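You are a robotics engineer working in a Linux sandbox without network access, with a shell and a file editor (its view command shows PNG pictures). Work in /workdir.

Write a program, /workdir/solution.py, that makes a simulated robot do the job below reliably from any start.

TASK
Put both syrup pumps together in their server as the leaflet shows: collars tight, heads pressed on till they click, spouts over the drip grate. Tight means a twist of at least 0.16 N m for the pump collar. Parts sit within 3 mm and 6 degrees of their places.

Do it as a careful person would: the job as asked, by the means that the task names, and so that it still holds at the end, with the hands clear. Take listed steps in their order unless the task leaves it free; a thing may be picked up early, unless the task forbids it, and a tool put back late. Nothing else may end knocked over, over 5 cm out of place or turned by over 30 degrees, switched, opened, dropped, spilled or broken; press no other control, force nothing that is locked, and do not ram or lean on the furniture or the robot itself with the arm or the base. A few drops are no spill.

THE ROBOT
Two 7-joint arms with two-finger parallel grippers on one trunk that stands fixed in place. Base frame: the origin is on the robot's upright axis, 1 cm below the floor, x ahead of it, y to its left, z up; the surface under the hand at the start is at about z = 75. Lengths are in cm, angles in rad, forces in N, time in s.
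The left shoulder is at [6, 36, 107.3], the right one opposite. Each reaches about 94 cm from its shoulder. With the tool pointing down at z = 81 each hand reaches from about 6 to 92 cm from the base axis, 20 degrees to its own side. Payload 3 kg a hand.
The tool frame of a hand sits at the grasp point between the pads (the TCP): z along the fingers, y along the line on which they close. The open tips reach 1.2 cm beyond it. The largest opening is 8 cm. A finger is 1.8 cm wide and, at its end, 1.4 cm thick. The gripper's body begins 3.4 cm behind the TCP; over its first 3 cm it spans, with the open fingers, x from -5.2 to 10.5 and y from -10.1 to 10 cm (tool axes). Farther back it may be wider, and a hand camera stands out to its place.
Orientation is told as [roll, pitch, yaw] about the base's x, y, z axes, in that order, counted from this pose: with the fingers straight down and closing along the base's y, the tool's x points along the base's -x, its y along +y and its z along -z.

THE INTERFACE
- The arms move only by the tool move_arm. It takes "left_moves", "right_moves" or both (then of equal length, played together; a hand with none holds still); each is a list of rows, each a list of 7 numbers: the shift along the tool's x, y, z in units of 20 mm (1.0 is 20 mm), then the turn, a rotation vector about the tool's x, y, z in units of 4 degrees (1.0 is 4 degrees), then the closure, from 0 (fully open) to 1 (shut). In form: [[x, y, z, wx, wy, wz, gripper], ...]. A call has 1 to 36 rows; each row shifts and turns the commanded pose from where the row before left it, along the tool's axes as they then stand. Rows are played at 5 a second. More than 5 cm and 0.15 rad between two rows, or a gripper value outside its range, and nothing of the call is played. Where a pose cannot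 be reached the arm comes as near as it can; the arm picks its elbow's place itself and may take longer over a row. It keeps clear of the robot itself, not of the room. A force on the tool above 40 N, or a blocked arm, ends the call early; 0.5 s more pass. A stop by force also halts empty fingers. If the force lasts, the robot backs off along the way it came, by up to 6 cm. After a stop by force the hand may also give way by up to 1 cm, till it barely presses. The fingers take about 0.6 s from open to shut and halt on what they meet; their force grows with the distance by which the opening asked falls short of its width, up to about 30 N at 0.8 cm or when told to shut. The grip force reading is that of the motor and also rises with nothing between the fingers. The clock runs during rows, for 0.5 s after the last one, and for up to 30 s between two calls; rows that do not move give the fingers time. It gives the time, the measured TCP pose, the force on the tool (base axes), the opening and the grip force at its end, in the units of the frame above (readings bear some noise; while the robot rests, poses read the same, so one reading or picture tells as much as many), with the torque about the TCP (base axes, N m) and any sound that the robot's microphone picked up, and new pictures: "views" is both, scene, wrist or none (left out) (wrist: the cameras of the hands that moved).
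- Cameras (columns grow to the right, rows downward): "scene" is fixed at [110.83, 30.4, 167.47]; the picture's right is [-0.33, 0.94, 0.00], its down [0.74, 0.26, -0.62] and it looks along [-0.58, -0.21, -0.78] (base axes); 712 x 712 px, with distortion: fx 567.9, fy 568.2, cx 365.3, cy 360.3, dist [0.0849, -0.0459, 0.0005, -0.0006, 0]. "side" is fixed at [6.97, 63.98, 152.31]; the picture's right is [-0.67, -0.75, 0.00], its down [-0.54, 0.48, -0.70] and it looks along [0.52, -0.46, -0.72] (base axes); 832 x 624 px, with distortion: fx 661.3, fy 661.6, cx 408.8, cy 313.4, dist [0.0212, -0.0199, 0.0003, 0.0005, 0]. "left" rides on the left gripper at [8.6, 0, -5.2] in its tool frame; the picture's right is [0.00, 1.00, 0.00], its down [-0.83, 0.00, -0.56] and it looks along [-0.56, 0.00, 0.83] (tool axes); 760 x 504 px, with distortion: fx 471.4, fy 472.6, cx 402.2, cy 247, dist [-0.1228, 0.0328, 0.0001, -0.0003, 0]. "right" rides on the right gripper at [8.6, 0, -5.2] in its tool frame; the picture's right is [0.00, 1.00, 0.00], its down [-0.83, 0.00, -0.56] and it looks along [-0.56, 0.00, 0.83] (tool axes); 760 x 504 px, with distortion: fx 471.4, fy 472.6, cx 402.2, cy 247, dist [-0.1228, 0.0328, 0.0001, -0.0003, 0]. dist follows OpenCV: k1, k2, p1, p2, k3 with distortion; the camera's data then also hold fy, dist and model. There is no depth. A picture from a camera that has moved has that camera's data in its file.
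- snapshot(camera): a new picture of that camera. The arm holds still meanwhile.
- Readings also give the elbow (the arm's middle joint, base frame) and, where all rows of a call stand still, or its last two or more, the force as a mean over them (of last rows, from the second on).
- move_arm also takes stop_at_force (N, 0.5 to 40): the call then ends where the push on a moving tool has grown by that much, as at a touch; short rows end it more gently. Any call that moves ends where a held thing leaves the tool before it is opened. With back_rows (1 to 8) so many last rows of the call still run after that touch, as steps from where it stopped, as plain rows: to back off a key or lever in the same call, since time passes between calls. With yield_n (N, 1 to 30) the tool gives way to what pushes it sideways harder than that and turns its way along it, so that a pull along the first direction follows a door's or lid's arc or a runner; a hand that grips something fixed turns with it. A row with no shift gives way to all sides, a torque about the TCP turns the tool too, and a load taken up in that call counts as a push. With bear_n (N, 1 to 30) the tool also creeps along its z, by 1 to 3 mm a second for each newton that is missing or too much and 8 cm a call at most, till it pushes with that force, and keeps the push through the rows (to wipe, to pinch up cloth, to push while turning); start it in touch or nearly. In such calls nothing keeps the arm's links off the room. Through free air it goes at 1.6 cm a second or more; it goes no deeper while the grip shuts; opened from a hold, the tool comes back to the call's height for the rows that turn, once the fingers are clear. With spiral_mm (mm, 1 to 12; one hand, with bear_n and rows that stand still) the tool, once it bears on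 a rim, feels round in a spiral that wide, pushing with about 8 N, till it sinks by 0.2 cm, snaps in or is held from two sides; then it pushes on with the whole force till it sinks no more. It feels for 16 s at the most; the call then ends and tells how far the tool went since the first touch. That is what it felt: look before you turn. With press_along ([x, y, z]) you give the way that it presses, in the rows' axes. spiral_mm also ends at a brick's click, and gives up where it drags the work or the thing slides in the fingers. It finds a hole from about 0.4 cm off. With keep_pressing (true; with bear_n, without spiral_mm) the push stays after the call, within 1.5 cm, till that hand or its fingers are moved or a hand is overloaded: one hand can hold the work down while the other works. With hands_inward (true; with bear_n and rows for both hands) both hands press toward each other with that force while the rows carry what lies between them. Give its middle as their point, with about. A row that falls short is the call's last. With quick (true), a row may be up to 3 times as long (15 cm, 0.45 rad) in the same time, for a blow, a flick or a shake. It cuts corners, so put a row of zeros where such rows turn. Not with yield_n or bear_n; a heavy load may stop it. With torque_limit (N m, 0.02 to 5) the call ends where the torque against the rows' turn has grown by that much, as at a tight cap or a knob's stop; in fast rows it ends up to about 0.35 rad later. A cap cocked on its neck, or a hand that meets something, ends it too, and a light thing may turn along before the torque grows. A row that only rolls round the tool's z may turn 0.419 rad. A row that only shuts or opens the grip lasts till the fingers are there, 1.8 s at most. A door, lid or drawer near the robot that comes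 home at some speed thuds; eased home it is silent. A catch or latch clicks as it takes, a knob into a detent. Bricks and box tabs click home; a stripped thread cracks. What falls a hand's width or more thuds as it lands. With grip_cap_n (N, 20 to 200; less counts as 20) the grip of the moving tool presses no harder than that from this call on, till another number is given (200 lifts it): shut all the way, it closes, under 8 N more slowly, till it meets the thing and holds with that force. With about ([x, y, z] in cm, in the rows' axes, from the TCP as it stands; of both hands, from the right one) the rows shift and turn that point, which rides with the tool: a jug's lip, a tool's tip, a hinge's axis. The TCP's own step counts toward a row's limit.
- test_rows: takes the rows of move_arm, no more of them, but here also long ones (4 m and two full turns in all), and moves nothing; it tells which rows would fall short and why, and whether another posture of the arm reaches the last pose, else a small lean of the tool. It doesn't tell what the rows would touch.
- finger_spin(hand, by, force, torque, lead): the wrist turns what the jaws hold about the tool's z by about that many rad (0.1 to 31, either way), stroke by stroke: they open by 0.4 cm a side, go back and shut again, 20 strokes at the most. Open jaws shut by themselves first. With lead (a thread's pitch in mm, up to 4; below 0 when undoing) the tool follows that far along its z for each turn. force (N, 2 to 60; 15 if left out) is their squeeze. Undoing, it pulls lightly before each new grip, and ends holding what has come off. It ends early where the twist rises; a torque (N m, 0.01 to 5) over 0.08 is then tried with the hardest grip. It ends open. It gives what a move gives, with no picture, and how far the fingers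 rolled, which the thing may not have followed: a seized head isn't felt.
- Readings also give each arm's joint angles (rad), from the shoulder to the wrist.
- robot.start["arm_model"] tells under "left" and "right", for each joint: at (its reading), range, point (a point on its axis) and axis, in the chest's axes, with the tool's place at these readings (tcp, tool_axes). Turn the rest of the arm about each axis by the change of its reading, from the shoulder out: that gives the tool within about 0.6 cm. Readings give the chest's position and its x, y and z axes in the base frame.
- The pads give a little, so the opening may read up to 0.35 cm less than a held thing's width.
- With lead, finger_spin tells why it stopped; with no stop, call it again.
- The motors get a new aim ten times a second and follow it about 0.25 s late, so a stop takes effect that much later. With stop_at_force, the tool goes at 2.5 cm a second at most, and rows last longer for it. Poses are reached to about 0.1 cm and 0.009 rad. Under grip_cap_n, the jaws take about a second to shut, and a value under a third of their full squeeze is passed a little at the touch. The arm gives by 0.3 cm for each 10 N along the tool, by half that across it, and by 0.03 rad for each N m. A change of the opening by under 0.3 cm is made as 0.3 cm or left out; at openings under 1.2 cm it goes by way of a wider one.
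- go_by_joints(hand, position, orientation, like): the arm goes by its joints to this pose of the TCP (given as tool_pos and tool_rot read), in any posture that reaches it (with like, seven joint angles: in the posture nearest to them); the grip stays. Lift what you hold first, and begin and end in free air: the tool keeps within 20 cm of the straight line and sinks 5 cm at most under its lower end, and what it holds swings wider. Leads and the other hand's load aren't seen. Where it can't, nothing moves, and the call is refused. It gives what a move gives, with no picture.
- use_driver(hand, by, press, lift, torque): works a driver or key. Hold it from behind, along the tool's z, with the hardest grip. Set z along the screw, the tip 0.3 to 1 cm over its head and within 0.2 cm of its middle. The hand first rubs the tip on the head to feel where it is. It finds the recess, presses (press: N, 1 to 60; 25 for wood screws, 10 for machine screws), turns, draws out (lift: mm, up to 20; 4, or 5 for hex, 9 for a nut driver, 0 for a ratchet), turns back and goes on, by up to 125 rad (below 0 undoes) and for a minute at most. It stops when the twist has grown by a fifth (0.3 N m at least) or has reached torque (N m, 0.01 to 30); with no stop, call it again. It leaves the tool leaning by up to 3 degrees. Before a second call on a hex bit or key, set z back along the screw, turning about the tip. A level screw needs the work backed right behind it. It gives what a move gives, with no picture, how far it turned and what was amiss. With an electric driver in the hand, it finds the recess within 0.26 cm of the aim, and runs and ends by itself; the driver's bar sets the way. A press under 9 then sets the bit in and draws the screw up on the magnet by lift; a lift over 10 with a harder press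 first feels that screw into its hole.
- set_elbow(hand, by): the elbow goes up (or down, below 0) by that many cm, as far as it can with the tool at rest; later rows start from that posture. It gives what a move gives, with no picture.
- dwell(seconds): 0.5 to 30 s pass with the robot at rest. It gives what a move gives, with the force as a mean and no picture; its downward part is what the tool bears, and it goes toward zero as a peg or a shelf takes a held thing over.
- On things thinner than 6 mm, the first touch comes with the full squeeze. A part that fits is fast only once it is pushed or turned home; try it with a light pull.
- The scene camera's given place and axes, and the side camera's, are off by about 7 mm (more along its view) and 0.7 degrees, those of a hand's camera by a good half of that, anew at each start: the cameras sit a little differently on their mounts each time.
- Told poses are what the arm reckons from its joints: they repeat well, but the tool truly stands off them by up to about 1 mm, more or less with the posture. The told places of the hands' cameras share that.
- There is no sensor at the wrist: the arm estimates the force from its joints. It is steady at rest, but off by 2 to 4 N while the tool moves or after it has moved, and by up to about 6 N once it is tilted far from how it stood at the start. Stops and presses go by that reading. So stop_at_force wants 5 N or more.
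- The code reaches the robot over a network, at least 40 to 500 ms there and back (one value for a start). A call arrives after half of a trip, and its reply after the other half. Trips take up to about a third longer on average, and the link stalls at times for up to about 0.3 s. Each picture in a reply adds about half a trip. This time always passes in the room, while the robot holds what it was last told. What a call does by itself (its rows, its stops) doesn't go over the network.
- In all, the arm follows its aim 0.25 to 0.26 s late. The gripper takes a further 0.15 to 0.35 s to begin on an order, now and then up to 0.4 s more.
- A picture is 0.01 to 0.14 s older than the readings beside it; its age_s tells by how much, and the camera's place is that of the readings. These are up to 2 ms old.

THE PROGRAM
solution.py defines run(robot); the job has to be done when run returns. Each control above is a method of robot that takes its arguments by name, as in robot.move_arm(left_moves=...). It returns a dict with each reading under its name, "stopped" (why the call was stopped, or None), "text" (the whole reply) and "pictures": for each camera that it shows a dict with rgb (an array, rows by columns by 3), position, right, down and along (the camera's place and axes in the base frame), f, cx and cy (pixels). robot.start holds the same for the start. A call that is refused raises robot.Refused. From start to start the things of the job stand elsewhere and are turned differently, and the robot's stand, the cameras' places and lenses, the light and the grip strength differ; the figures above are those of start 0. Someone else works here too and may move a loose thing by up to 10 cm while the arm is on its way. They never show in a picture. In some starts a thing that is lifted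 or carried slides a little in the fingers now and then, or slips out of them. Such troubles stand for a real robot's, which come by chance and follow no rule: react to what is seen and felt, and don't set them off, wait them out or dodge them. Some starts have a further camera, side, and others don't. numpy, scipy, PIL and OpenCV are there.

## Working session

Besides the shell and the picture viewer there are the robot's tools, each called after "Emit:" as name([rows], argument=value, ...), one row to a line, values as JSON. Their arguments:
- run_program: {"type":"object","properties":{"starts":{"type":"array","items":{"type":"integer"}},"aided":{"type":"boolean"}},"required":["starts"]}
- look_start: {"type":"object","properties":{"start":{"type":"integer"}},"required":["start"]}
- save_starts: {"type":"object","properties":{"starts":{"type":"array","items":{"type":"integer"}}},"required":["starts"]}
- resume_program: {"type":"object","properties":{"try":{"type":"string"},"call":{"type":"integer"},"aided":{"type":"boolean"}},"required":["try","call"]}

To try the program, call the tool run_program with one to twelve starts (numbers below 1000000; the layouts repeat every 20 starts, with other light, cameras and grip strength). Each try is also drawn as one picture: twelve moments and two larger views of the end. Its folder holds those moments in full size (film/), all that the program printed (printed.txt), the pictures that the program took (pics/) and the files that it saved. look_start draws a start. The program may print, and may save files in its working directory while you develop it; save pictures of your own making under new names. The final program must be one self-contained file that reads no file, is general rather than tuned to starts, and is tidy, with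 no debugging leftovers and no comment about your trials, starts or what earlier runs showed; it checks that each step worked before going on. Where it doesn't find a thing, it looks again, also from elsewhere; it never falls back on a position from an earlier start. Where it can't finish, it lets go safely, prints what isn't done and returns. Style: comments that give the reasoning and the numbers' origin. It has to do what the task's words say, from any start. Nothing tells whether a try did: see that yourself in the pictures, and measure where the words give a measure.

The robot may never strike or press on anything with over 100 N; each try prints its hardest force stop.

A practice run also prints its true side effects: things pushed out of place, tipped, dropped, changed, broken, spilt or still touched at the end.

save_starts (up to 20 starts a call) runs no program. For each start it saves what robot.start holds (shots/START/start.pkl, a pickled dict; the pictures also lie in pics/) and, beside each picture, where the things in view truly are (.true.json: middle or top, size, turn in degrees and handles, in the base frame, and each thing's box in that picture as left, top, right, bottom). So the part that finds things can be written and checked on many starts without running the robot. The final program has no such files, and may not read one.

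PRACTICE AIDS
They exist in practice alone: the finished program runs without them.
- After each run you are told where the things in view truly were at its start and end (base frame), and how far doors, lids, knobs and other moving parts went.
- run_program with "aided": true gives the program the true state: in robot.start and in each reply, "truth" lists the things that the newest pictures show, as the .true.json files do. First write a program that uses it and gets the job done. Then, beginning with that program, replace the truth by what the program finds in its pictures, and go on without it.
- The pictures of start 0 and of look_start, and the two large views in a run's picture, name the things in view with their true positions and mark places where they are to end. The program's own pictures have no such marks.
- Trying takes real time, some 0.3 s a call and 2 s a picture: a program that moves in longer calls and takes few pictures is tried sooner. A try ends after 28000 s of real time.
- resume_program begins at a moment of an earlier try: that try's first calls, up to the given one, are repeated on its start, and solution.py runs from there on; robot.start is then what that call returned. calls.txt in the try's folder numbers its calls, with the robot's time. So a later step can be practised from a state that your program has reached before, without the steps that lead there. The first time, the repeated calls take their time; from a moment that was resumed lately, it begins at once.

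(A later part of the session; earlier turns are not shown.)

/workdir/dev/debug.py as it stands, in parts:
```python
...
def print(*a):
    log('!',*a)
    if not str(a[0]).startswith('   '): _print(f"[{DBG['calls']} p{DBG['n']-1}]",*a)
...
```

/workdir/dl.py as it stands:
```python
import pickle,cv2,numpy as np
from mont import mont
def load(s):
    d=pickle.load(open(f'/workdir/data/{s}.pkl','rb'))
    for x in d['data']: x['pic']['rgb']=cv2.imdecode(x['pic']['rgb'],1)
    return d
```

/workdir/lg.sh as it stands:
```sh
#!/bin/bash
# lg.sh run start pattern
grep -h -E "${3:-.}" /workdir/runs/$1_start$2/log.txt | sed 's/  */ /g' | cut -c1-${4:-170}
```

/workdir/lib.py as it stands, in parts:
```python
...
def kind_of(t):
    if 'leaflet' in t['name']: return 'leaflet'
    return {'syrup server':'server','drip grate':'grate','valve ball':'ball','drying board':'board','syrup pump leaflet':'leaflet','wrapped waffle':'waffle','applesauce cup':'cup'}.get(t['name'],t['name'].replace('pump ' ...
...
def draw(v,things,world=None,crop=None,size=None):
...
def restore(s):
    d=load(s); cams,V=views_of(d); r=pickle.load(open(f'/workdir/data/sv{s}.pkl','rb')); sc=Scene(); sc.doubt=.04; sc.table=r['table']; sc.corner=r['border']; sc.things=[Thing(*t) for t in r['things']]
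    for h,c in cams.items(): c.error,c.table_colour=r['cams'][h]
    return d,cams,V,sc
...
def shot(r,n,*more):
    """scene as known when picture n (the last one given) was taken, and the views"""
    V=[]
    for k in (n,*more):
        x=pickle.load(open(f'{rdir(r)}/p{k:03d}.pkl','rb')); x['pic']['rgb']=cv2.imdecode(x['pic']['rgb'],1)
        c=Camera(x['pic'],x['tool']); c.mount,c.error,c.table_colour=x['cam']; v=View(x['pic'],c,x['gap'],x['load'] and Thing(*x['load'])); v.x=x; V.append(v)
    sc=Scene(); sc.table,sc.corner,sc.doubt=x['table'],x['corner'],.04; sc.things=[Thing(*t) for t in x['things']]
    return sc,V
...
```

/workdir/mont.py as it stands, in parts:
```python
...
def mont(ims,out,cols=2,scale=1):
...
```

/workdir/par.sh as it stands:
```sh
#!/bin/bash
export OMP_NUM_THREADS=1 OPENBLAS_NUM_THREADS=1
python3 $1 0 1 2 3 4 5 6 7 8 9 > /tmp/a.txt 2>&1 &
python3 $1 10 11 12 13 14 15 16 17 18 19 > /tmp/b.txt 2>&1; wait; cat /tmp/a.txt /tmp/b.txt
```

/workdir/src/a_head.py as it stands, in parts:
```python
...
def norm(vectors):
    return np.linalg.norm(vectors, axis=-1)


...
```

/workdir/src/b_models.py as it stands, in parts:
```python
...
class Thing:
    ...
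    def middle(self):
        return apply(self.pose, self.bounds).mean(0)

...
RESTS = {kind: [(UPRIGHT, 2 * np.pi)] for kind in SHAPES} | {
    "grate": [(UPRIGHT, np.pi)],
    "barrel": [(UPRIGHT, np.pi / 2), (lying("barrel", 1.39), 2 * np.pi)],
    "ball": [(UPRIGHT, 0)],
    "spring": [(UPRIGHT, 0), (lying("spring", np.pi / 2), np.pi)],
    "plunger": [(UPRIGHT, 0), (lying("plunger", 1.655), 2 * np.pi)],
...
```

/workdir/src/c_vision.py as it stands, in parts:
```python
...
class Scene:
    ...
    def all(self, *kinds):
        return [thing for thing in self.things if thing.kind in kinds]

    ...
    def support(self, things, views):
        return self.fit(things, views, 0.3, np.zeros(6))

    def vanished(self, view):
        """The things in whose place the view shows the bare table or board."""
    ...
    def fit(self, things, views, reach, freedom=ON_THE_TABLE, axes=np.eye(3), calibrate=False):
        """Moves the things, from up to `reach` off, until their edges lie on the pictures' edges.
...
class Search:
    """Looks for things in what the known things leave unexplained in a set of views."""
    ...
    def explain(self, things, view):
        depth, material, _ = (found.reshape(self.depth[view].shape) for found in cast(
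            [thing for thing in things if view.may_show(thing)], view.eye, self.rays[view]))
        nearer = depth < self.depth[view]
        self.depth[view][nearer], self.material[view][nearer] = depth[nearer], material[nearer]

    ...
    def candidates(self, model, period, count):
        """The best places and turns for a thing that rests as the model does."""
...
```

Emit:
run_program(starts=[0,1,2,5,6,7,8,9,10,11], aided=true)

```text
start 0: the program ran to its end; ended at 1245 s after 693 calls; force stops 0; side effects: none; picture: runs/025_start0/film.png
truly, at the start (base frame, cm): syrup server middle [59.6, 9.2, 80.5], turned -168.0 degrees; drip grate middle [38.2, 4.5, 75.8], turned -94.0 degrees; pump barrel middle [67.1, 34.1, 80.7], turned -98.0 degrees; valve ball middle [63.7, -32.4, 75.7], turned 148.0 degrees; pump spring middle [40.9, -26.5, 77.2], turned 114.0 degrees; pump plunger middle [69.9, -5.6, 79.3], turned -154.0 degrees; pump barrel middle [60.7, 49.0, 80.7], turned -14.0 degrees; valve ball middle [74.5, -28.7, 75.7], turned -138.0 degrees; pump spring middle [37.4, -17.0, 77.2], turned 60.0 degrees; pump plunger middle [60.4, -19.9, 80.1], turned -174.0 degrees; pump collar middle [51.8, 27.7, 76.0], turned -71.0 degrees; pump head middle [41.1, 29.0, 76.3], turned 32.0 degrees; pump collar middle [48.9, 41.5, 76.0], turned -90.0 degrees; pump head middle [45.3, 49.5, 76.3], turned -105.0 degrees; drying board middle [55.2, -13.5, 75.9], turned -84.0 degrees; syrup pump leaflet middle [88.7, -10.6, 88.2], turned -93.0 degrees
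truly, at the end (base frame, cm): syrup server middle [59.6, 9.2, 80.5], turned -168.0 degrees; drip grate middle [58.4, 14.9, 76.7], turned 12.0 degrees; pump barrel middle [65.8, 6.8, 82.5], turned -79.0 degrees; valve ball middle [65.9, 6.7, 78.8], turned -161.0 degrees; pump plunger middle [54.8, 4.5, 89.0], turned -158.0 degrees; pump barrel middle [54.9, 4.5, 82.5], turned 11.0 degrees; valve ball middle [54.8, 4.5, 78.8], turned -133.0 degrees; pump spring middle [54.8, 4.5, 82.4], turned 126.0 degrees; pump plunger middle [65.8, 6.8, 89.1], turned -150.0 degrees; pump collar middle [65.8, 6.8, 87.7], turned -74.0 degrees; pump head middle [65.1, 10.9, 93.6], turned -169.0 degrees; pump collar middle [54.9, 4.5, 87.7], turned -95.0 degrees; pump head middle [54.0, 8.6, 93.5], turned -168.0 degrees; breakfast box right front ear middle [43.3, -66.7, 75.1], turned to -0.0 degrees (shut 90.0, open 0.0); breakfast box right side middle [43.4, -78.5, 75.1], turned to 0.0 degrees (shut 90.0, open 0.0)
truly, parts that move: breakfast box inner wall turns from 90 (shut) to 0 (open) degrees: 0 at the start, 0 to 0 on the way, 0 at the end; breakfast box right front ear turns from 90 (shut) to 0 (open) degrees: -0 at the start, -0 to -0 on the way, -0 at the end; breakfast box right side turns from 90 (shut) to 0 (open) degrees: 0 at the start, 0 to 0 on the way, 0 at the end; breakfast box wall top turns from 90 (shut) to 0 (open) degrees: -0 at the start, -0 to -0 on the way, -0 at the end
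[277 p55] spring: the spring is no longer between the fingers
[689 p103] Both pumps are put together.

start 1: the program ran to its end; ended at 1505 s after 714 calls; force stops 0; side effects: none; picture: runs/025_start1/film.png
truly, at the start (base frame, cm): syrup server middle [53.6, 6.7, 80.0], turned 93.0 degrees; drip grate middle [35.1, 8.1, 75.3], turned 70.0 degrees; pump barrel middle [34.1, 46.3, 80.2], turned 24.0 degrees; valve ball middle [31.4, -5.4, 75.2], turned 52.0 degrees; pump spring middle [62.4, -17.8, 76.7], turned -129.0 degrees; pump plunger middle [53.1, -33.5, 78.8], turned 148.0 degrees; pump barrel middle [48.2, 49.2, 80.2], turned -179.0 degrees; valve ball middle [35.2, -11.2, 75.2], turned 72.0 degrees; pump spring middle [61.7, -13.0, 76.7], turned -155.0 degrees; pump plunger middle [55.8, -27.7, 78.8], turned -22.0 degrees; pump collar middle [50.8, 28.1, 75.5], turned -139.0 degrees; pump head middle [28.2, 28.1, 75.8], turned 3.0 degrees; pump collar middle [38.9, 34.1, 75.5], turned -116.0 degrees; pump head middle [67.7, 47.5, 75.8], turned -26.0 degrees; syrup pump leaflet middle [79.2, -14.6, 87.7], turned -84.0 degrees; drying board middle [48.2, -15.9, 75.4], turned -91.0 degrees
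truly, at the end (base frame, cm): syrup server middle [53.6, 6.7, 80.0], turned 93.0 degrees; drip grate middle [59.4, 7.0, 76.2], turned 93.0 degrees; pump barrel middle [49.6, 12.1, 82.0], turned 3.0 degrees; valve ball middle [49.6, 12.1, 78.2], turned 68.0 degrees; pump spring middle [49.6, 12.0, 81.9], turned -124.0 degrees; pump plunger middle [49.6, 12.1, 88.5], turned 149.0 degrees; pump barrel middle [50.2, 0.9, 82.0], turned -178.0 degrees; valve ball middle [50.2, 0.9, 78.2], turned 78.0 degrees; pump spring middle [50.1, 0.9, 81.9], turned -151.0 degrees; pump plunger middle [50.2, 0.9, 88.5], turned -20.0 degrees; pump collar middle [49.6, 12.1, 87.2], turned -150.0 degrees; pump head middle [53.8, 12.3, 93.1], turned 93.0 degrees; pump collar middle [50.2, 0.9, 87.2], turned -113.0 degrees; pump head middle [54.4, 1.1, 93.0], turned 93.0 degrees; breakfast box right side middle [33.2, -76.0, 74.6], turned to 0.0 degrees (shut 90.0, open 0.0); breakfast box right front ear middle [33.3, -64.2, 74.6], turned to -0.0 degrees (shut 90.0, open 0.0)
truly, parts that move: breakfast box inner wall turns from 90 (shut) to 0 (open) degrees: 0 at the start, 0 to 0 on the way, 0 at the end; breakfast box right side turns from 90 (shut) to 0 (open) degrees: 0 at the start, 0 to 0 on the way, 0 at the end; breakfast box right front ear turns from 90 (shut) to 0 (open) degrees: -0 at the start, -0 to -0 on the way, -0 at the end; breakfast box left front ear turns from 90 (shut) to 0 (open) degrees: -0 at the start, -0 to -0 on the way, -0 at the end
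[710 p101] Both pumps are put together.

start 2: the program ran to its end; ended at 923 s after 535 calls; force stops 0; side effects: none; picture: runs/025_start2/film.png
truly, at the start (base frame, cm): syrup server middle [49.6, 10.2, 79.6], turned 94.0 degrees; drip grate middle [28.2, 21.3, 74.9], turned -72.0 degrees; pump barrel middle [57.4, 31.2, 79.8], turned 84.0 degrees; valve ball middle [25.4, 5.7, 74.8], turned -14.0 degrees; pump spring middle [34.6, -10.1, 76.2], turned 36.0 degrees; pump plunger middle [30.7, -0.5, 78.4], turned -21.0 degrees; pump barrel middle [42.0, 48.4, 79.8], turned 134.0 degrees; valve ball middle [29.6, -21.1, 74.8], turned 7.0 degrees; pump spring middle [37.3, -15.6, 75.1], turned -74.0 degrees; pump plunger middle [33.1, 7.2, 78.4], turned -106.0 degrees; pump collar middle [43.6, 29.7, 75.1], turned 152.0 degrees; pump head middle [29.1, 35.8, 75.3], turned 89.0 degrees; pump collar middle [72.1, 45.7, 75.1], turned -28.0 degrees; pump head middle [26.1, 55.9, 75.3], turned 167.0 degrees; drying board middle [51.1, -17.1, 75.0], turned -75.0 degrees; syrup pump leaflet middle [75.5, -15.8, 87.2], turned -88.0 degrees
truly, at the end (base frame, cm): syrup server middle [49.6, 10.2, 79.6], turned 94.0 degrees; drip grate middle [55.4, 10.7, 75.8], turned 94.0 degrees; pump barrel middle [46.3, 4.4, 81.6], turned -176.0 degrees; valve ball middle [45.4, 15.5, 77.8], turned -24.0 degrees; pump spring middle [46.3, 4.3, 81.4], turned 39.0 degrees; pump plunger middle [30.7, -0.5, 78.4], turned -21.0 degrees; pump barrel middle [45.5, 15.5, 81.6], turned 94.0 degrees; valve ball middle [46.4, 4.3, 77.8], turned 11.0 degrees; pump spring middle [37.3, -15.6, 75.1], turned -74.0 degrees; pump plunger middle [33.1, 7.2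, 78.4], turned -106.0 degrees; pump collar middle [43.6, 29.7, 75.1], turned 152.0 degrees; pump head middle [29.1, 35.8, 75.3], turned 89.0 degrees; pump collar middle [72.1, 45.7, 75.1], turned -28.0 degrees; pump head middle [26.1, 55.9, 75.3], turned 167.0 degrees; breakfast box right side middle [30.9, -75.3, 74.1], turned to 0.0 degrees (shut 90.0, open 0.0); breakfast box right front ear middle [30.9, -63.6, 74.1], turned to -0.0 degrees (shut 90.0, open 0.0)
truly, parts that move: breakfast box inner wall turns from 90 (shut) to 0 (open) degrees: 0 at the start, 0 to 0 on the way, 0 at the end; breakfast box right side turns from 90 (shut) to 0 (open) degrees: 0 at the start, 0 to 0 on the way, 0 at the end; breakfast box right front ear turns from 90 (shut) to 0 (open) degrees: -0 at the start, -0 to -0 on the way, -0 at the end; breakfast box left front ear turns from 90 (shut) to 0 (open) degrees: -0 at the start, -0 to -0 on the way, -0 at the end
[70 p18] grate: the grate was put down to be taken anew
[147 p31] barrel: the barrel is not seen where it was
[172 p37] barrel: the board is not seen where it was
[322 p66] spring: the spring is not seen where it was
[377 p83] spring: the spring is nowhere to be seen
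[440 p102] spring: the spring is not seen where it was
[458 p107] spring: the spring is not seen where it was
[476 p112] spring: the spring is not seen where it was
[494 p117] spring: the spring is not seen where it was
[512 p122] spring: the spring is not seen where it was
[530 p126] spring: the spring is not seen where it was
[530 p126] Stopped: the spring could not be fitted. Not done: spring, plunger, plunger, collar, collar, head, head.

start 5: the program ran to its end; ended at 1301 s after 755 calls; force stops 0; side effects: none; picture: runs/025_start5/film.png
truly, at the start (base frame, cm): syrup server middle [61.3, -1.3, 80.1], turned 101.0 degrees; drip grate middle [41.3, 1.0, 75.4], turned -101.0 degrees; pump barrel middle [60.2, 24.7, 80.3], turned 124.0 degrees; valve ball middle [44.3, -22.4, 75.3], turned 102.0 degrees; pump spring middle [72.9, -42.4, 76.7], turned 176.0 degrees; pump plunger middle [49.7, -43.5, 75.5], turned -172.0 degrees; pump barrel middle [61.8, 38.6, 80.3], turned -40.0 degrees; valve ball middle [43.8, -27.3, 75.3], turned -14.0 degrees; pump spring middle [77.3, -12.4, 76.7], turned 61.0 degrees; pump plunger middle [78.7, -5.3, 78.9], turned -179.0 degrees; pump collar middle [73.7, 39.7, 75.6], turned -9.0 degrees; pump head middle [42.9, 22.3, 75.8], turned 115.0 degrees; pump collar middle [49.8, 39.8, 75.6], turned 71.0 degrees; pump head middle [40.6, 40.2, 75.8], turned 151.0 degrees; drying board middle [62.8, -27.1, 75.5], turned -89.0 degrees; syrup pump leaflet middle [92.7, -23.6, 87.8], turned -87.0 degrees
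truly, at the end (base frame, cm): syrup server middle [61.3, -1.3, 80.1], turned 101.0 degrees; drip grate middle [67.1, -0.1, 76.3], turned -79.0 degrees; pump barrel middle [58.8, -7.5, 82.1], turned 100.0 degrees; valve ball middle [56.7, 3.4, 78.3], turned 88.0 degrees; pump spring middle [58.7, -7.6, 81.9], turned -172.0 degrees; pump plunger middle [56.6, 3.5, 88.6], turned 116.0 degrees; pump barrel middle [56.6, 3.4, 82.1], turned -80.0 degrees; valve ball middle [58.7, -7.6, 78.3], turned -15.0 degrees; pump spring middle [56.5, 3.5, 81.9], turned 60.0 degrees; pump plunger middle [58.8, -7.5, 88.6], turned 178.0 degrees; pump collar middle [58.8, -7.5, 87.2], turned -14.0 degrees; pump head middle [62.8, -6.6, 93.1], turned 102.0 degrees; pump collar middle [56.6, 3.4, 87.2], turned 81.0 degrees; pump head middle [60.7, 4.3, 93.0], turned 102.0 degrees
[68 p19] grate: the plunger is not seen where it was
[152 p41] grate: the plunger is not seen where it was
[416 p89] plunger: the plunger was put down to be taken anew
[751 p124] Both pumps are put together.

start 6: the program ran to its end; ended at 1293 s after 668 calls; force stops 0; side effects: none; picture: runs/025_start6/film.png
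truly, at the start (base frame, cm): syrup server middle [49.1, 16.6, 79.1], turned -91.0 degrees; drip grate middle [29.7, 7.6, 74.4], turned -66.0 degrees; pump barrel middle [46.4, 37.3, 79.3], turned 70.0 degrees; valve ball middle [52.7, -0.6, 74.3], turned 15.0 degrees; pump spring middle [65.5, -8.6, 75.7], turned 30.0 degrees; pump plunger middle [63.4, 12.3, 77.9], turned -21.0 degrees; pump barrel middle [61.3, 51.4, 79.3], turned -137.0 degrees; valve ball middle [28.0, -12.3, 74.3], turned 16.0 degrees; pump spring middle [50.4, -13.6, 76.5], turned 129.0 degrees; pump plunger middle [44.3, -2.7, 77.9], turned 90.0 degrees; pump collar middle [30.1, 47.7, 74.6], turned -135.0 degrees; pump head middle [31.7, 28.5, 74.8], turned -146.0 degrees; pump collar middle [71.5, 36.6, 74.6], turned 29.0 degrees; pump head middle [45.4, 51.8, 74.8], turned -35.0 degrees; drying board middle [46.9, -17.8, 74.5], turned -97.0 degrees; syrup pump leaflet middle [80.0, -0.3, 86.7], turned -94.0 degrees
truly, at the end (base frame, cm): syrup server middle [49.1, 16.6, 79.1], turned -91.0 degrees; drip grate middle [43.2, 16.7, 75.3], turned -91.0 degrees; pump barrel middle [52.7, 10.9, 81.1], turned -2.0 degrees; valve ball middle [52.7, 10.9, 77.3], turned -32.0 degrees; pump spring middle [52.8, 22.2, 80.9], turned 26.0 degrees; pump plunger middle [52.6, 10.9, 87.5], turned -24.0 degrees; pump barrel middle [52.9, 22.1, 81.1], turned 178.0 degrees; valve ball middle [52.9, 22.2, 77.3], turned -4.0 degrees; pump spring middle [52.6, 10.8, 80.9], turned 126.0 degrees; pump plunger middle [52.9, 22.1, 87.6], turned 89.0 degrees; pump collar middle [52.7, 10.9, 86.2], turned -122.0 degrees; pump head middle [48.8, 22.2, 92.1], turned -92.0 degrees; pump collar middle [52.9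, 22.1, 86.2], turned 27.0 degrees; pump head middle [48.4, 11.0, 92.0], turned -91.0 degrees; breakfast box right side middle [32.5, -74.1, 73.6], turned to 0.0 degrees (shut 90.0, open 0.0); breakfast box right front ear middle [32.6, -62.3, 73.6], turned to -0.0 degrees (shut 90.0, open 0.0)
truly, parts that move: breakfast box right side turns from 90 (shut) to 0 (open) degrees: 0 at the start, 0 to 0 on the way, 0 at the end; breakfast box right front ear turns from 90 (shut) to 0 (open) degrees: -0 at the start, -0 to -0 on the way, -0 at the end; breakfast box inner wall turns from 90 (shut) to 0 (open) degrees: 0 at the start, 0 to 0 on the way, 0 at the end; breakfast box wall top turns from 90 (shut) to 0 (open) degrees: -0 at the start, -0 to -0 on the way, -0 at the end; breakfast box front wall turns from 90 (shut) to 0 (open) degrees: -0 at the start, -0 to -0 on the way, -0 at the end
[152 p33] barrel: the barrel is not seen where it was
[664 p102] Both pumps are put together.

start 7: the program ran to its end; ended at 1109 s after 632 calls; force stops 0; side effects: none; picture: runs/025_start7/film.png
truly, at the start (base frame, cm): syrup server middle [54.1, 4.2, 79.7], turned -92.0 degrees; drip grate middle [35.4, 0.0, 75.0], turned -96.0 degrees; pump barrel middle [69.9, 23.5, 79.9], turned 108.0 degrees; valve ball middle [50.7, -35.2, 74.9], turned 172.0 degrees; pump spring middle [44.2, -11.5, 76.3], turned -167.0 degrees; pump plunger middle [58.4, -24.7, 79.3], turned 88.0 degrees; pump barrel middle [72.8, 38.2, 79.9], turned 152.0 degrees; valve ball middle [52.3, -39.1, 74.9], turned -140.0 degrees; pump spring middle [63.6, -36.2, 75.2], turned -158.0 degrees; pump plunger middle [35.1, -30.9, 78.5], turned -130.0 degrees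; pump collar middle [72.1, -0.9, 75.2], turned -170.0 degrees; pump head middle [46.5, 32.3, 75.4], turned 157.0 degrees; pump collar middle [56.8, 23.9, 75.2], turned -17.0 degrees; pump head middle [36.4, 33.6, 75.4], turned 14.0 degrees; drying board middle [54.3, -24.3, 75.1], turned -97.0 degrees; syrup pump leaflet middle [85.7, -25.5, 87.3], turned -93.0 degrees
truly, at the end (base frame, cm): syrup server middle [54.1, 4.2, 79.7], turned -92.0 degrees; drip grate middle [48.2, 4.4, 75.9], turned -92.0 degrees; pump barrel middle [58.0, 9.7, 81.7], turned 87.0 degrees; valve ball middle [57.7, -1.5, 77.9], turned -151.0 degrees; pump spring middle [57.9, 9.7, 81.5], turned -171.0 degrees; pump plunger middle [57.9, 9.7, 88.2], turned 116.0 degrees; pump barrel middle [57.6, -1.5, 81.7], turned 177.0 degrees; valve ball middle [57.9, 9.6, 77.9], turned -132.0 degrees; pump spring middle [57.5, -1.6, 81.5], turned -73.0 degrees; pump plunger middle [57.6, -1.5, 88.1], turned -134.0 degrees; pump collar middle [57.6, -1.5, 86.8], turned -172.0 degrees; pump head middle [53.8, 9.8, 92.6], turned -92.0 degrees; pump collar middle [58.0, 9.7, 86.8], turned -19.0 degrees; pump head middle [53.4, -1.4, 92.7], turned -92.0 degrees; breakfast box right front ear middle [37.2, -72.4, 74.2], turned to -0.0 degrees (shut 90.0, open 0.0); breakfast box right side middle [36.8, -84.1, 74.2], turned to 0.0 degrees (shut 90.0, open 0.0)
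truly, parts that move: breakfast box right front ear turns from 90 (shut) to 0 (open) degrees: -0 at the start, -0 to -0 on the way, -0 at the end; breakfast box inner wall turns from 90 (shut) to 0 (open) degrees: 0 at the start, 0 to 0 on the way, 0 at the end; breakfast box right side turns from 90 (shut) to 0 (open) degrees: 0 at the start, 0 to 0 on the way, 0 at the end
[628 p94] Both pumps are put together.

start 8: the program ran to its end; ended at 1472 s after 747 calls; force stops 0; side effects: none; picture: runs/025_start8/film.png
truly, at the start (base frame, cm): syrup server middle [57.0, -6.7, 78.7], turned -83.0 degrees; drip grate middle [38.3, -4.9, 74.0], turned -98.0 degrees; pump barrel middle [71.7, 14.2, 78.9], turned 175.0 degrees; valve ball middle [66.3, -26.0, 74.7], turned -103.0 degrees; pump spring middle [75.8, -35.1, 75.3], turned 175.0 degrees; pump plunger middle [44.2, -18.3, 77.5], turned 104.0 degrees; pump barrel middle [69.0, 28.2, 78.9], turned -89.0 degrees; valve ball middle [45.7, -43.0, 73.9], turned 112.0 degrees; pump spring middle [75.9, -4.4, 75.3], turned 38.0 degrees; pump plunger middle [73.1, -10.0, 77.5], turned -160.0 degrees; pump collar middle [48.3, 17.3, 74.2], turned -175.0 degrees; pump head middle [38.4, 13.0, 74.5], turned -100.0 degrees; pump collar middle [30.4, 27.0, 74.2], turned 69.0 degrees; pump head middle [51.1, 32.5, 74.5], turned -147.0 degrees; drying board middle [59.2, -33.5, 74.1], turned -78.0 degrees
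truly, at the end (base frame, cm): syrup server middle [57.0, -6.7, 78.7], turned -83.0 degrees; drip grate middle [51.2, -7.4, 74.9], turned -84.0 degrees; pump barrel middle [61.4, -11.8, 80.7], turned -174.0 degrees; valve ball middle [61.4, -11.8, 76.9], turned -94.0 degrees; pump spring middle [60.0, -0.7, 80.5], turned -176.0 degrees; pump plunger middle [60.2, -0.8, 87.2], turned 109.0 degrees; pump barrel middle [60.1, -0.7, 80.7], turned -83.0 degrees; valve ball middle [60.2, -0.7, 76.9], turned 129.0 degrees; pump spring middle [61.3, -11.9, 80.5], turned 42.0 degrees; pump plunger middle [61.3, -11.8, 87.2], turned -156.0 degrees; pump collar middle [60.1, -0.7, 85.8], turned -165.0 degrees; pump head middle [56.0, -1.3, 91.6], turned -83.0 degrees; pump collar middle [61.4, -11.8, 85.8], turned 96.0 degrees; pump head middle [57.2, -12.3, 91.7], turned -83.0 degrees
[181 p40] ball: the ball is not seen where it was
[362 p70] collar: the collar is no longer between the fingers
[493 p84] collar: the collar is not seen where it was
[496 p84] collar: the arm fell short
[517 p89] collar: the collar is no longer between the fingers
[532 p93] collar: the server is not seen where it was
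[700 p111] head: the spout was not over the grate
[743 p119] Both pumps are put together.

start 9: the program ran to its end; ended at 601 s after 352 calls; force stops 0; side effects: none; picture: runs/025_start9/film.png
truly, at the start (base frame, cm): syrup server middle [61.3, 14.4, 79.5], turned -92.0 degrees; drip grate middle [43.8, 14.4, 74.8], turned -92.0 degrees; pump barrel middle [78.0, 41.3, 79.7], turned -87.0 degrees; valve ball middle [65.5, -20.9, 75.5], turned 35.0 degrees; pump spring middle [51.1, -11.0, 76.2], turned -34.0 degrees; pump plunger middle [65.9, -1.8, 78.3], turned -131.0 degrees; pump barrel middle [63.1, 54.0, 79.7], turned -89.0 degrees; valve ball middle [67.0, -9.8, 75.5], turned -90.0 degrees; pump spring middle [52.5, -2.4, 76.2], turned -88.0 degrees; pump plunger middle [46.1, -6.6, 78.3], turned 26.0 degrees; pump collar middle [68.8, 33.7, 75.0], turned 89.0 degrees; pump head middle [46.5, 35.5, 75.3], turned 122.0 degrees; pump collar middle [58.8, 37.0, 75.0], turned -81.0 degrees; pump head middle [51.2, 46.0, 75.3], turned 108.0 degrees; drying board middle [63.7, -14.3, 74.9], turned -87.0 degrees
truly, at the end (base frame, cm): syrup server middle [61.3, 14.4, 79.5], turned -92.0 degrees; drip grate middle [55.5, 14.7, 75.7], turned 88.0 degrees; pump barrel middle [65.3, 19.8, 81.5], turned -93.0 degrees; valve ball middle [65.5, -20.9, 75.5], turned 35.0 degrees; pump spring middle [51.1, -11.0, 76.2], turned -34.0 degrees; pump plunger middle [65.9, -1.8, 78.3], turned -131.0 degrees; pump barrel middle [64.9, 8.7, 81.5], turned -92.0 degrees; valve ball middle [65.3, 19.8, 77.7], turned -77.0 degrees; pump spring middle [52.5, -2.4, 76.2], turned -88.0 degrees; pump plunger middle [46.1, -6.6, 78.3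], turned 26.0 degrees; pump collar middle [68.8, 33.7, 75.0], turned 89.0 degrees; pump head middle [46.5, 35.5, 75.3], turned 122.0 degrees; pump collar middle [58.9, 37.0, 75.0], turned -81.0 degrees; pump head middle [51.2, 46.0, 75.3], turned 108.0 degrees
truly, parts that move: breakfast box inner wall turns from 90 (shut) to 0 (open) degrees: 0 at the start, 0 to 0 on the way, 0 at the end; breakfast box right front ear turns from 90 (shut) to 0 (open) degrees: -0 at the start, -0 to -0 on the way, -0 at the end; breakfast box front wall turns from 90 (shut) to 0 (open) degrees: -0 at the start, -0 to -0 on the way, -0 at the end; breakfast box wall top turns from 90 (shut) to 0 (open) degrees: -0 at the start, -0 to -0 on the way, -0 at the end
[220 p45] ball: the ball is not seen where it was
[239 p50] ball: the ball is not seen where it was
[257 p55] ball: the ball is not seen where it was
[275 p60] ball: the ball is not seen where it was
[293 p65] ball: the ball is not seen where it was
[311 p70] ball: the ball is not seen where it was
[329 p75] ball: the ball is not seen where it was
[347 p80] ball: the ball is not seen where it was
[347 p80] Stopped: the ball could not be fitted. Not done: ball, spring, spring, plunger, plunger, collar, collar, head, head.

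start 10: the program ran to its end; ended at 1232 s after 697 calls; force stops 0; side effects: none; picture: runs/025_start10/film.png
truly, at the start (base frame, cm): syrup server middle [51.0, 3.9, 79.2], turned -112.0 degrees; drip grate middle [28.1, 2.2, 74.5], turned -80.0 degrees; pump barrel middle [51.1, 32.7, 79.4], turned -4.0 degrees; valve ball middle [60.6, -19.0, 74.4], turned 66.0 degrees; pump spring middle [50.3, -15.0, 76.6], turned 145.0 degrees; pump plunger middle [63.7, -24.0, 78.0], turned -119.0 degrees; pump barrel middle [56.6, 46.3, 79.4], turned -156.0 degrees; valve ball middle [65.5, -14.7, 74.4], turned 0.0 degrees; pump spring middle [43.2, -26.0, 76.6], turned 15.0 degrees; pump plunger middle [28.2, -21.2, 78.0], turned 4.0 degrees; pump collar middle [29.7, 17.9, 74.7], turned -134.0 degrees; pump head middle [34.7, 29.7, 74.9], turned -167.0 degrees; pump collar middle [36.1, 48.4, 74.7], turned 2.0 degrees; pump head middle [26.9, 44.6, 74.9], turned -1.0 degrees; syrup pump leaflet middle [78.3, -12.4, 86.8], turned -91.0 degrees; drying board middle [46.5, -21.2, 74.6], turned -89.0 degrees
truly, at the end (base frame, cm): syrup server middle [51.0, 3.9, 79.2], turned -112.0 degrees; drip grate middle [45.5, 6.1, 75.4], turned -112.0 degrees; pump barrel middle [52.3, -2.7, 81.2], turned -113.0 degrees; valve ball middle [56.5, 7.7, 77.4], turned 85.0 degrees; pump spring middle [52.3, -2.6, 81.0], turned 134.0 degrees; pump plunger middle [56.5, 7.7, 87.7], turned -129.0 degrees; pump barrel middle [56.5, 7.7, 81.2], turned -113.0 degrees; valve ball middle [52.4, -2.7, 77.4], turned 28.0 degrees; pump spring middle [56.5, 7.8, 81.0], turned 7.0 degrees; pump plunger middle [52.3, -2.6, 87.7], turned -4.0 degrees; pump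 collar middle [56.5, 7.7, 86.3], turned -142.0 degrees; pump head middle [52.6, 9.2, 92.2], turned -111.0 degrees; pump collar middle [52.3, -2.7, 86.3], turned -6.0 degrees; pump head middle [48.4, -1.1, 92.2], turned -112.0 degrees; breakfast box right front ear middle [33.5, -70.1, 73.7], turned to -0.0 degrees (shut 90.0, open 0.0); breakfast box right side middle [33.7, -81.8, 73.7], turned to 0.0 degrees (shut 90.0, open 0.0)
truly, parts that move: breakfast box right front ear turns from 90 (shut) to 0 (open) degrees: -0 at the start, -0 to -0 on the way, -0 at the end; breakfast box right side turns from 90 (shut) to 0 (open) degrees: 0 at the start, 0 to 0 on the way, 0 at the end; breakfast box inner wall turns from 90 (shut) to 0 (open) degrees: 0 at the start, 0 to 0 on the way, 0 at the end
[53 p16] grate: the server is not seen where it was
[131 p31] barrel: the barrel is not seen where it was
[693 p106] Both pumps are put together.

start 11: the program ran to its end; ended at 1360 s after 767 calls; force stops 0; side effects: none; picture: runs/025_start11/film.png
truly, at the start (base frame, cm): syrup server middle [80.5, 25.4, 80.5], turned -65.0 degrees; drip grate middle [52.4, 12.5, 75.8], turned -98.0 degrees; pump barrel middle [55.2, 56.5, 80.7], turned 11.0 degrees; valve ball middle [56.7, -12.0, 75.7], turned -101.0 degrees; pump spring middle [61.6, -23.6, 76.0], turned 180.0 degrees; pump plunger middle [52.5, -22.9, 79.3], turned 126.0 degrees; pump barrel middle [69.4, 50.7, 80.7], turned -174.0 degrees; valve ball middle [46.4, -18.3, 75.7], turned 108.0 degrees; pump spring middle [71.4, -7.2, 78.0], turned -13.0 degrees; pump plunger middle [52.9, -3.4, 79.3], turned 66.0 degrees; pump collar middle [69.2, 6.7, 76.0], turned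 9.0 degrees; pump head middle [53.7, 30.7, 76.3], turned 83.0 degrees; pump collar middle [89.1, 46.3, 76.0], turned -93.0 degrees; pump head middle [58.9, 39.2, 76.3], turned 59.0 degrees
truly, at the end (base frame, cm): syrup server middle [80.4, 25.4, 80.5], turned -65.0 degrees; drip grate middle [75.1, 22.8, 76.7], turned -64.0 degrees; pump barrel middle [86.2, 21.9, 82.5], turned 114.0 degrees; valve ball middle [86.2, 21.9, 78.7], turned -88.0 degrees; pump spring middle [86.1, 21.9, 82.4], turned 95.0 degrees; pump plunger middle [86.2, 21.9, 89.0], turned -62.0 degrees; pump barrel middle [81.4, 32.1, 82.5], turned -155.0 degrees; valve ball middle [81.4, 32.1, 78.7], turned -171.0 degrees; pump spring middle [81.4, 32.0, 82.4], turned -16.0 degrees; pump plunger middle [81.4, 32.0, 89.0], turned 62.0 degrees; pump collar middle [81.4, 32.1, 87.7], turned 3.0 degrees; pump head middle [77.6, 30.2, 93.5], turned -65.0 degrees; pump collar middle [86.2, 21.9, 87.7], turned -113.0 degrees; pump head middle [82.4, 20.2, 93.6], turned -65.0 degrees; breakfast box right side middle [46.8, -74.9, 75.1], turned to 0.0 degrees (shut 90.0, open 0.0)
truly, parts that move: breakfast box inner wall turns from 90 (shut) to 0 (open) degrees: 0 at the start, 0 to 0 on the way, 0 at the end; breakfast box right side turns from 90 (shut) to 0 (open) degrees: 0 at the start, 0 to 0 on the way, 0 at the end
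[763 p97] Both pumps are put together.
```

```bash
cd /workdir && ./lg.sh 025 2 '^\[(3[0-9][0-9]|4[0-7][0-9]) ' 160 | head -20; ./lg.sh 025 9 '^\[(1[789][0-9]|2[0-4][0-9]) ' 160 | head -30; python3 -c "
from lib import *
ims=[]
for r,n,k,xy in [('025_2',65,'spring',(37.3,-15.6)),('025_2',66,'spring',(37.3,-15.6)),('025_2',67,'spring',(37.3,-15.6)),('025_2',106,'spring',(37.3,-15.6)),('025_2',107,'spring',(37.3,-15.6)),('025_9',44,'ball',(65.5,-20.9)),('025_9',45,'ball',(65.5,-20.9)),('025_9',46,'ball',(65.5,-20.9)),('025_9',49,'ball',(65.5,-20.9)),('025_9',50,'ball',(65.5,-20.9))]:
    sc,(v,)=shot(r,n); p=min(sc.all(k),key=lambda t:norm(t.middle[:2]-xy)); print(n,p.middle,p.lies,round(sc.support([p],[v]),2),[t.kind for t in sc.vanished(v)]); ims.append(draw(v,[p],sc.things,p,380))
mont(ims,'v/a.png',5,.8)"
```

```text
[301 p62] . l stop7 z 3.89 off [-0.03 0.04 -0.01] F [-1.4 -0.2 0.1] gap 3.51 
[302 p62] . l grip200 z 3.88 off [-0.03 0.05 -0.02] F [-1.3 -0.2 0.1] gap 2.29 
[302 p62] picked spring [-0.06 -0.01 0.06] a0.0 t0/0 26.1
[307 p63] server [-0.14 -0.04 0.11] a-0.2 t0/0 [-0.14 -0.01 0.01] a-0.1 t0/0 0.78
[307 p63] load spring None [-0.13 0.02 0.03] a0.0 t1/0 -> [-0.13 0.02 0.03] a0.0 t1/0
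[310 p64] server [-0.16 -0. 0.1 ] a-0.2 t0/0 [-0.16 0.02 0.01] a-0.1 t0/0 0.75
[310 p64] load spring None [-0.12 0.02 0.06] a0.0 t0/0 -> [-0.12 0.02 0.06] a0.0 t0/0
[312 p64] . l stop7 z 15.7 off [ 0.03 -0.03 0.07] F [ 0.2 -0.8 0.5] gap 2.29 
[318 p65] server [-0.08 -0.01 0.08] a-0.2 t0/0 [-0.13 0.03 -0.02] a-0.1 t0/0 0.77
[318 p65] ! bore spring -0.19 [-0.38 -0.64 -0.44 -0.41 -0.25]
[318 p65] ===== spring (5.6, 3.7) 561.8
[318 p65] pick spring left [ 35.11 -16.38 75.01] lean 0.4 lies
[322 p66] ! spring: the spring is not seen where it was
[377 p83] ! spring: the spring is nowhere to be seen
[432 p100] pick spring right [ 35.12 -16.43 75.01] lean 0.4 lies
[440 p102] ! spring: the spring is not seen where it was
[450 p105] pick spring right [ 35.16 -16.64 75.01] lean 0.4 lies
[458 p107] ! spring: the spring is not seen where it was
[468 p110] pick spring right [ 35.11 -16.42 75.01] lean 0.4 lies
[476 p112] ! spring: the spring is not seen where it was
[172 p36] server [ 0.15 0.1 -0.06] a-0.0 t0/0 0.78
[172 p36] load barrel None [ 0.11 0.12 -0.07] a0.6 t0/0 -> [ 0.11 0.12 -0.07] a0.6 t0/0
[174 p36] . l stop7 z 14.59 off [0.11 0.08 0.01] F [ 0.6 -0.5 -0.2] gap 3.27 
[175 p36] . l stop7 z 13.12 off [ 0.07 -0.02 0.04] F [-0.2 -2.2 0.9] gap 3.27 
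[183 p38] server [ 0.09 -0.1 -0.06] a0.0 t0/0 [ 0.08 -0.13 -0.01] a-0.0 t0/0 0.77
[183 p38] inspect barrel [-0. 0. 0.04] [0. 0. 1.57] [-0.16 0.03 0.05] a-0.0 t0/0 [ 1.74 13.34]
[183 p38] ===== ball (-5.6, 3.7) 337.6
[183 p38] pick ball left [67. -9.88 74.76] lean 0.0 
[193 p40] . l stop7 z 2.24 off [-0.05 0.04 0.04] F [ 2.1 -2. 0.8] gap 2.85 
[194 p40] . l grip200 z 2.25 off [-0.04 0.04 0.05] F [ 2.2 -2.2 0.8] gap 1.43 
[194 p40] picked ball [-0.04 -0.06 -0.06] a0.0 t0/0 42.1
[198 p41] server [-0. -0.11 -0.06] a0.0 t0/0 [-0.09 -0.13 -0.04] a0.6 t0/0 0.74
[198 p41] load ball None [-0.06 -0.14 -0.02] a0.0 t0/0 -> [-0.06 -0.14 -0.02] a0.0 t0/0
[201 p42] server [ 0.01 -0.11 -0.06] a0.0 t0/0 [-0.05 -0.13 -0.04] a0.6 t0/0 0.76
[201 p42] load ball None [-0.04 -0.14 -0.07] a0.0 t0/0 -> [-0.04 -0.14 -0.07] a0.0 t0/0
[203 p42] . l stop7 z 15.42 off [0.01 0.02 0.02] F [-0.3 -1.3 0.9] gap 1.43 
[204 p42] . l z 15.42 off [-0. 0.01 0.02] F [-0.3 -1.4 1. ] gap 2.74 thud 
[209 p43] server [ 0.05 -0.11 -0.05] a0.0 t0/0 [-0.05 -0.13 -0.06] a0.6 t0/0 0.8
[209 p43] ! bore ball -0.14 [-0.5 -1.29 -1.3 -1.02 -0.36]
[209 p43] ===== ball (5.6, 3.7) 373.7
[209 p43] pick ball right [ 65.44 -21.07 74.76] lean 0.0 
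[220 p45] ! ball: the ball is not seen where it was
[231 p48] pick ball right [ 65.5 -21.1 74.76] lean 0.0 
[239 p50] ! ball: the ball is not seen where it was
[249 p53] pick ball right [ 65.5 -21.11 74.76] lean 0.0 
65 [ 37.28 -15.77  75.01] True 0.29 []
66 [ 37.28 -15.77  75.01] True 0.26 []
67 [ 37.24 -16.09  75.01] True 0.24 []
106 [ 37.24 -15.79  75.01] True 0.47 []
107 [ 37.13 -15.65  75.01] True 0.24 []
44 [ 65.44 -21.07  75.85] False 0.53 []
45 [ 65.55 -21.08  75.85] False 0.25 []
46 [ 65.53 -21.05  75.85] False 0.28 []
49 [ 65.5  -21.1   75.85] False 0.56 []
50 [ 65.56 -21.07  75.85] False 0.28 []
```

View /workdir/v/a.png

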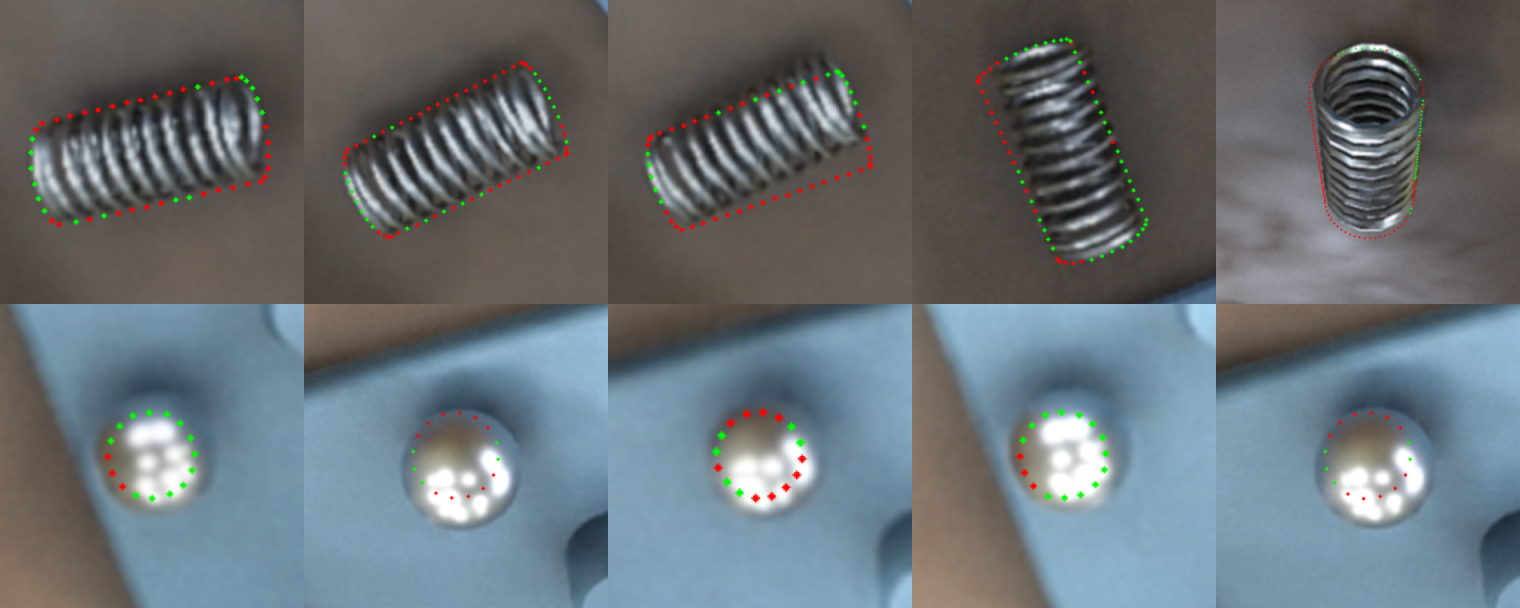

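```bash
cd /workdir && cat > t15.py <<'EOF'
# scores of true and false spring / ball candidates
from lib import *
import sys
def cands(sc,V,T,*area):
    sc.things=[t for t in sc.things if t.kind not in('spring','ball') or t.fitted]; S=Search(sc,V,*area); out=[]
    for kind in('spring','ball'):
        good=[]
        for rest,period in RESTS[kind]:
            for score,th in S.candidates(Thing(kind,rest),period,6):
                p0=th.middle; u=sc.fit([th],V,.5+th.radius/12+.08); c=[t for t in T if kind_of(t)==kind]; t=min(c,key=lambda t:norm(th.middle[:2]-t['centre'][:2])) if c else None
                d=norm(th.middle[:2]-t['centre'][:2]) if c else 99; ok=d<.8 and (kind=='ball' or th.lies==(45<t['tilt']<135))
                near=min((norm(th.middle[:2]-t['centre'][:2]),kind_of(t)) for t in T)
                out.append((kind,th.lies,'T' if ok else 'dup' if d<2.5 else 'F',round(float(score),2),round(u,2),round(d,2),th.middle[:2].round(),near[1] if near[0]<8 else ''))
                if ok: good.append(th)
        sc.things+=good
        for v in V: S.explain(good,v)
    return out
def truthV(V): return list({(t['name'],*np.round(t['centre'])):t for v in V for t in v.x['truth']}.values())
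R=[]
for s in map(int,sys.argv[1:]):
    d,cams,V,sc=restore(s); R+=[(f'd{s}',*c) for c in cands(sc,V,truthV(V))]
    if glob.glob(f'runs/025_start{s}'):
        sc,V=shot(f'025_{s}',*range(2,16),16); st=pickle.load(open(sorted(glob.glob(f'runs/025_start{s}/state*.pkl'),key=lambda f:(len(f),f))[0],'rb')); V=V[:-1]; sc.things=[Thing(*t) for t in st['things']]
        for v in V: v.camera.error,v.camera.table_colour=st['cams'][v.x['hand']=='right'][:2]
        R+=[(f'r{s}',*c) for c in cands(sc,V,truthV(V))]
    for ns,xy in {2:[((67,68,69),(37,-16)),((84,85,86),(37,-16)),((103,104,105),(37,-16))],9:[((46,47,48),(65,-21))]}.get(s,[]):
        sc,V=shot(f'025_{s}',*ns); R+=[(f'k{s}',*c) for c in cands(sc,V,truthV(V),xy,(16,16))]
pickle.dump(R,open(f'/tmp/c{sys.argv[1]}.pkl','wb'))
EOF
time ./par.sh t15.py | tail; cat > t16.py <<'EOF'
import pickle,numpy as np
R=sum((pickle.load(open(f'/tmp/c{k}.pkl','rb')) for k in(0,10)),[])
for kind,lies in(('spring',0),('spring',1),('ball',0)):
    for w in('T','dup','F'):
        r=sorted([x for x in R if x[1]==kind and x[2]==lies and x[3]==w],key=lambda x:x[4]*(1 if w=='T' else -1)); print(kind,lies,w,len(r),' '.join(f'{x[0]}:{x[4]}/{x[5]}'+(f'/{x[6]}' if w=='T' else x[8][:3]) for x in r[:10]))
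        r=sorted(r,key=lambda x:x[4]*x[5]*(1 if w=='T' else -1)); print('      prod',' '.join(f'{x[0]}:{x[4]}/{x[5]}' for x in r[:6]))
EOF
python3 t16.py | cut -c1-250
```

```text
spring 0 T 53 r5:0.39/0.66/0.03 r10:0.39/0.47/0.11 k9:0.4/0.65/0.3 d5:0.41/0.69/0.03 d8:0.42/0.66/0.1 d18:0.42/0.71/0.05 r8:0.44/0.69/0.1 d10:0.45/0.59/0.05 d6:0.46/0.6/0.12 r6:0.46/0.58/0.13
      prod r10:0.39/0.47 r5:0.39/0.66 k9:0.4/0.65 d10:0.45/0.59 r6:0.46/0.58 d6:0.46/0.6
spring 0 dup 8 r11:0.22/0.21spr r7:0.17/0.14spr k9:0.16/0.19spr r2:0.1/0.22spr d11:0.1/0.12spr d15:0.07/0.25spr d7:0.05/0.14spr k2:0.04/0.2spr
      prod r11:0.22/0.21 k9:0.16/0.19 r7:0.17/0.14 r2:0.1/0.22 d15:0.07/0.25 d11:0.1/0.12
spring 0 F 47 d14:0.17/0.08 d0:0.16/0.04 r8:0.16/0.08 r0:0.15/0.03 r8:0.15/0.19 d16:0.15/0.05 r9:0.14/0.08 r9:0.14/0.13 r9:0.14/0.07 d10:0.14/0.13
      prod r6:0.12/0.31 r8:0.15/0.19 d9:0.07/0.34 d11:0.08/0.25 r9:0.14/0.13 d10:0.14/0.13
spring 1 T 11 k2:0.23/0.29/0.08 k2:0.33/0.33/0.12 k2:0.35/0.37/0.21 r2:0.43/0.37/0.18 d15:0.44/0.41/0.17 d2:0.46/0.42/0.17 r7:0.5/0.36/0.06 d15:0.53/0.42/0.03 d7:0.58/0.43/0.05 d11:0.59/0.4/0.07
      prod k2:0.23/0.29 k2:0.33/0.33 k2:0.35/0.37 r2:0.43/0.37 r7:0.5/0.36 d15:0.44/0.41
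spring 1 dup 57 k9:0.49/0.52spr d16:0.43/0.2spr d7:0.41/0.22spr d0:0.39/0.35spr d1:0.39/0.19spr d3:0.39/0.3spr d4:0.38/0.19spr d13:0.36/0.21spr d0:0.35/0.15spr d1:0.35/0.17spr
      prod k9:0.49/0.52 d0:0.39/0.35 d3:0.39/0.3 d17:0.32/0.36 d8:0.32/0.35 d7:0.41/0.22
spring 1 F 70 r9:0.43/0.37 r8:0.38/0.13 r11:0.38/0.36 r11:0.37/0.04 d14:0.36/0.08 d0:0.35/0.26 r0:0.35/0.4 d0:0.34/0.4 d17:0.34/0.09 r0:0.32/0.26
      prod r9:0.43/0.37 r0:0.35/0.4 r11:0.38/0.36 d0:0.34/0.4 d0:0.27/0.36 d0:0.35/0.26
ball 0 T 61 d15:0.21/0.61/0.07 d5:0.22/0.67/0.09 d18:0.23/0.66/0.15 d5:0.24/0.67/0.1 d11:0.25/0.55/0.11 d4:0.26/0.6/0.11 d12:0.26/0.55/0.05 d2:0.28/0.53/0.23 d6:0.29/0.63/0.1 r5:0.3/0.67/0.12
      prod d15:0.21/0.61 d11:0.25/0.55 d12:0.26/0.55 d5:0.22/0.67 d2:0.28/0.53 d18:0.23/0.66
ball 0 dup 0 
      prod 
ball 0 F 121 r8:0.35/0.25 r10:0.34/0.24 d0:0.33/0.32 r0:0.33/0.28 r9:0.33/0.27 d3:0.31/0.37 d10:0.31/0.24 r0:0.3/0.3 r8:0.3/0.19 d8:0.29/0.19
      prod d3:0.31/0.37 d8:0.23/0.49 r5:0.21/0.52 d0:0.33/0.32 d3:0.23/0.43 r0:0.33/0.28
real	2m30.863s
user	4m27.908s
sys	0m5.016s
```

```bash
cd /workdir && python3 - <<'EOF' | cut -c1-250
import pickle,numpy as np
R=sum((pickle.load(open(f'/tmp/c{k}.pkl','rb')) for k in(0,10)),[])
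for kind in('spring','ball'):
    r=sorted([x for x in R if x[1]==kind and x[3]=='F'],key=lambda x:-x[4]*x[5])
    print(kind,' '.join(f'{x[0]}:{x[4]}/{x[5]}@{x[7][0]:.0f},{x[7][1]:.0f}' for x in r[:10]))
    r=[x for x in r if x[7][1]>-62]
    print(kind,' '.join(f'{x[0]}:{x[4]}/{x[5]}@{x[7][0]:.0f},{x[7][1]:.0f}{x[8][:3]}' for x in r[:10]))
T=np.array([x[7] for x in R if x[3]=='T']); print(T.min(0),T.max(0))
EOF
```

```text
spring r9:0.43/0.37@89,-68 r0:0.35/0.4@80,-73 r11:0.38/0.36@83,-70 d0:0.34/0.4@80,-73 d0:0.27/0.36@80,-64 d0:0.35/0.26@81,-63 r11:0.28/0.31@86,-61 r0:0.32/0.26@81,-63 d3:0.24/0.34@99,-79 r11:0.23/0.35@84,-63
spring r11:0.28/0.31@86,-61 r9:0.29/0.27@90,-58 r9:0.26/0.28@89,-60 r10:0.23/0.31@92,2 d9:0.1/0.61@104,-39 d9:0.19/0.28@109,-44 d10:0.2/0.26@92,2 r8:0.38/0.13@102,-49 d11:0.06/0.76@92,30 d19:0.11/0.28@94,4
ball d3:0.31/0.37@100,-78 d8:0.23/0.49@87,-76 r5:0.21/0.52@76,40 d0:0.33/0.32@97,-62 d3:0.23/0.43@82,-77 r0:0.33/0.28@97,-62 r0:0.3/0.3@79,-74 r9:0.33/0.27@89,-70 r8:0.35/0.25@85,-50 d9:0.24/0.36@105,-40
ball r5:0.21/0.52@76,40col r8:0.35/0.25@85,-50 d9:0.24/0.36@105,-40 d18:0.15/0.55@70,-59 r10:0.34/0.24@91,1 d9:0.23/0.35@102,-40 d9:0.23/0.33@108,-41 d10:0.31/0.24@91,4 d3:0.21/0.33@80,-19 r10:0.28/0.24@91,4
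[ 25. -50.] [77.  6.]
```

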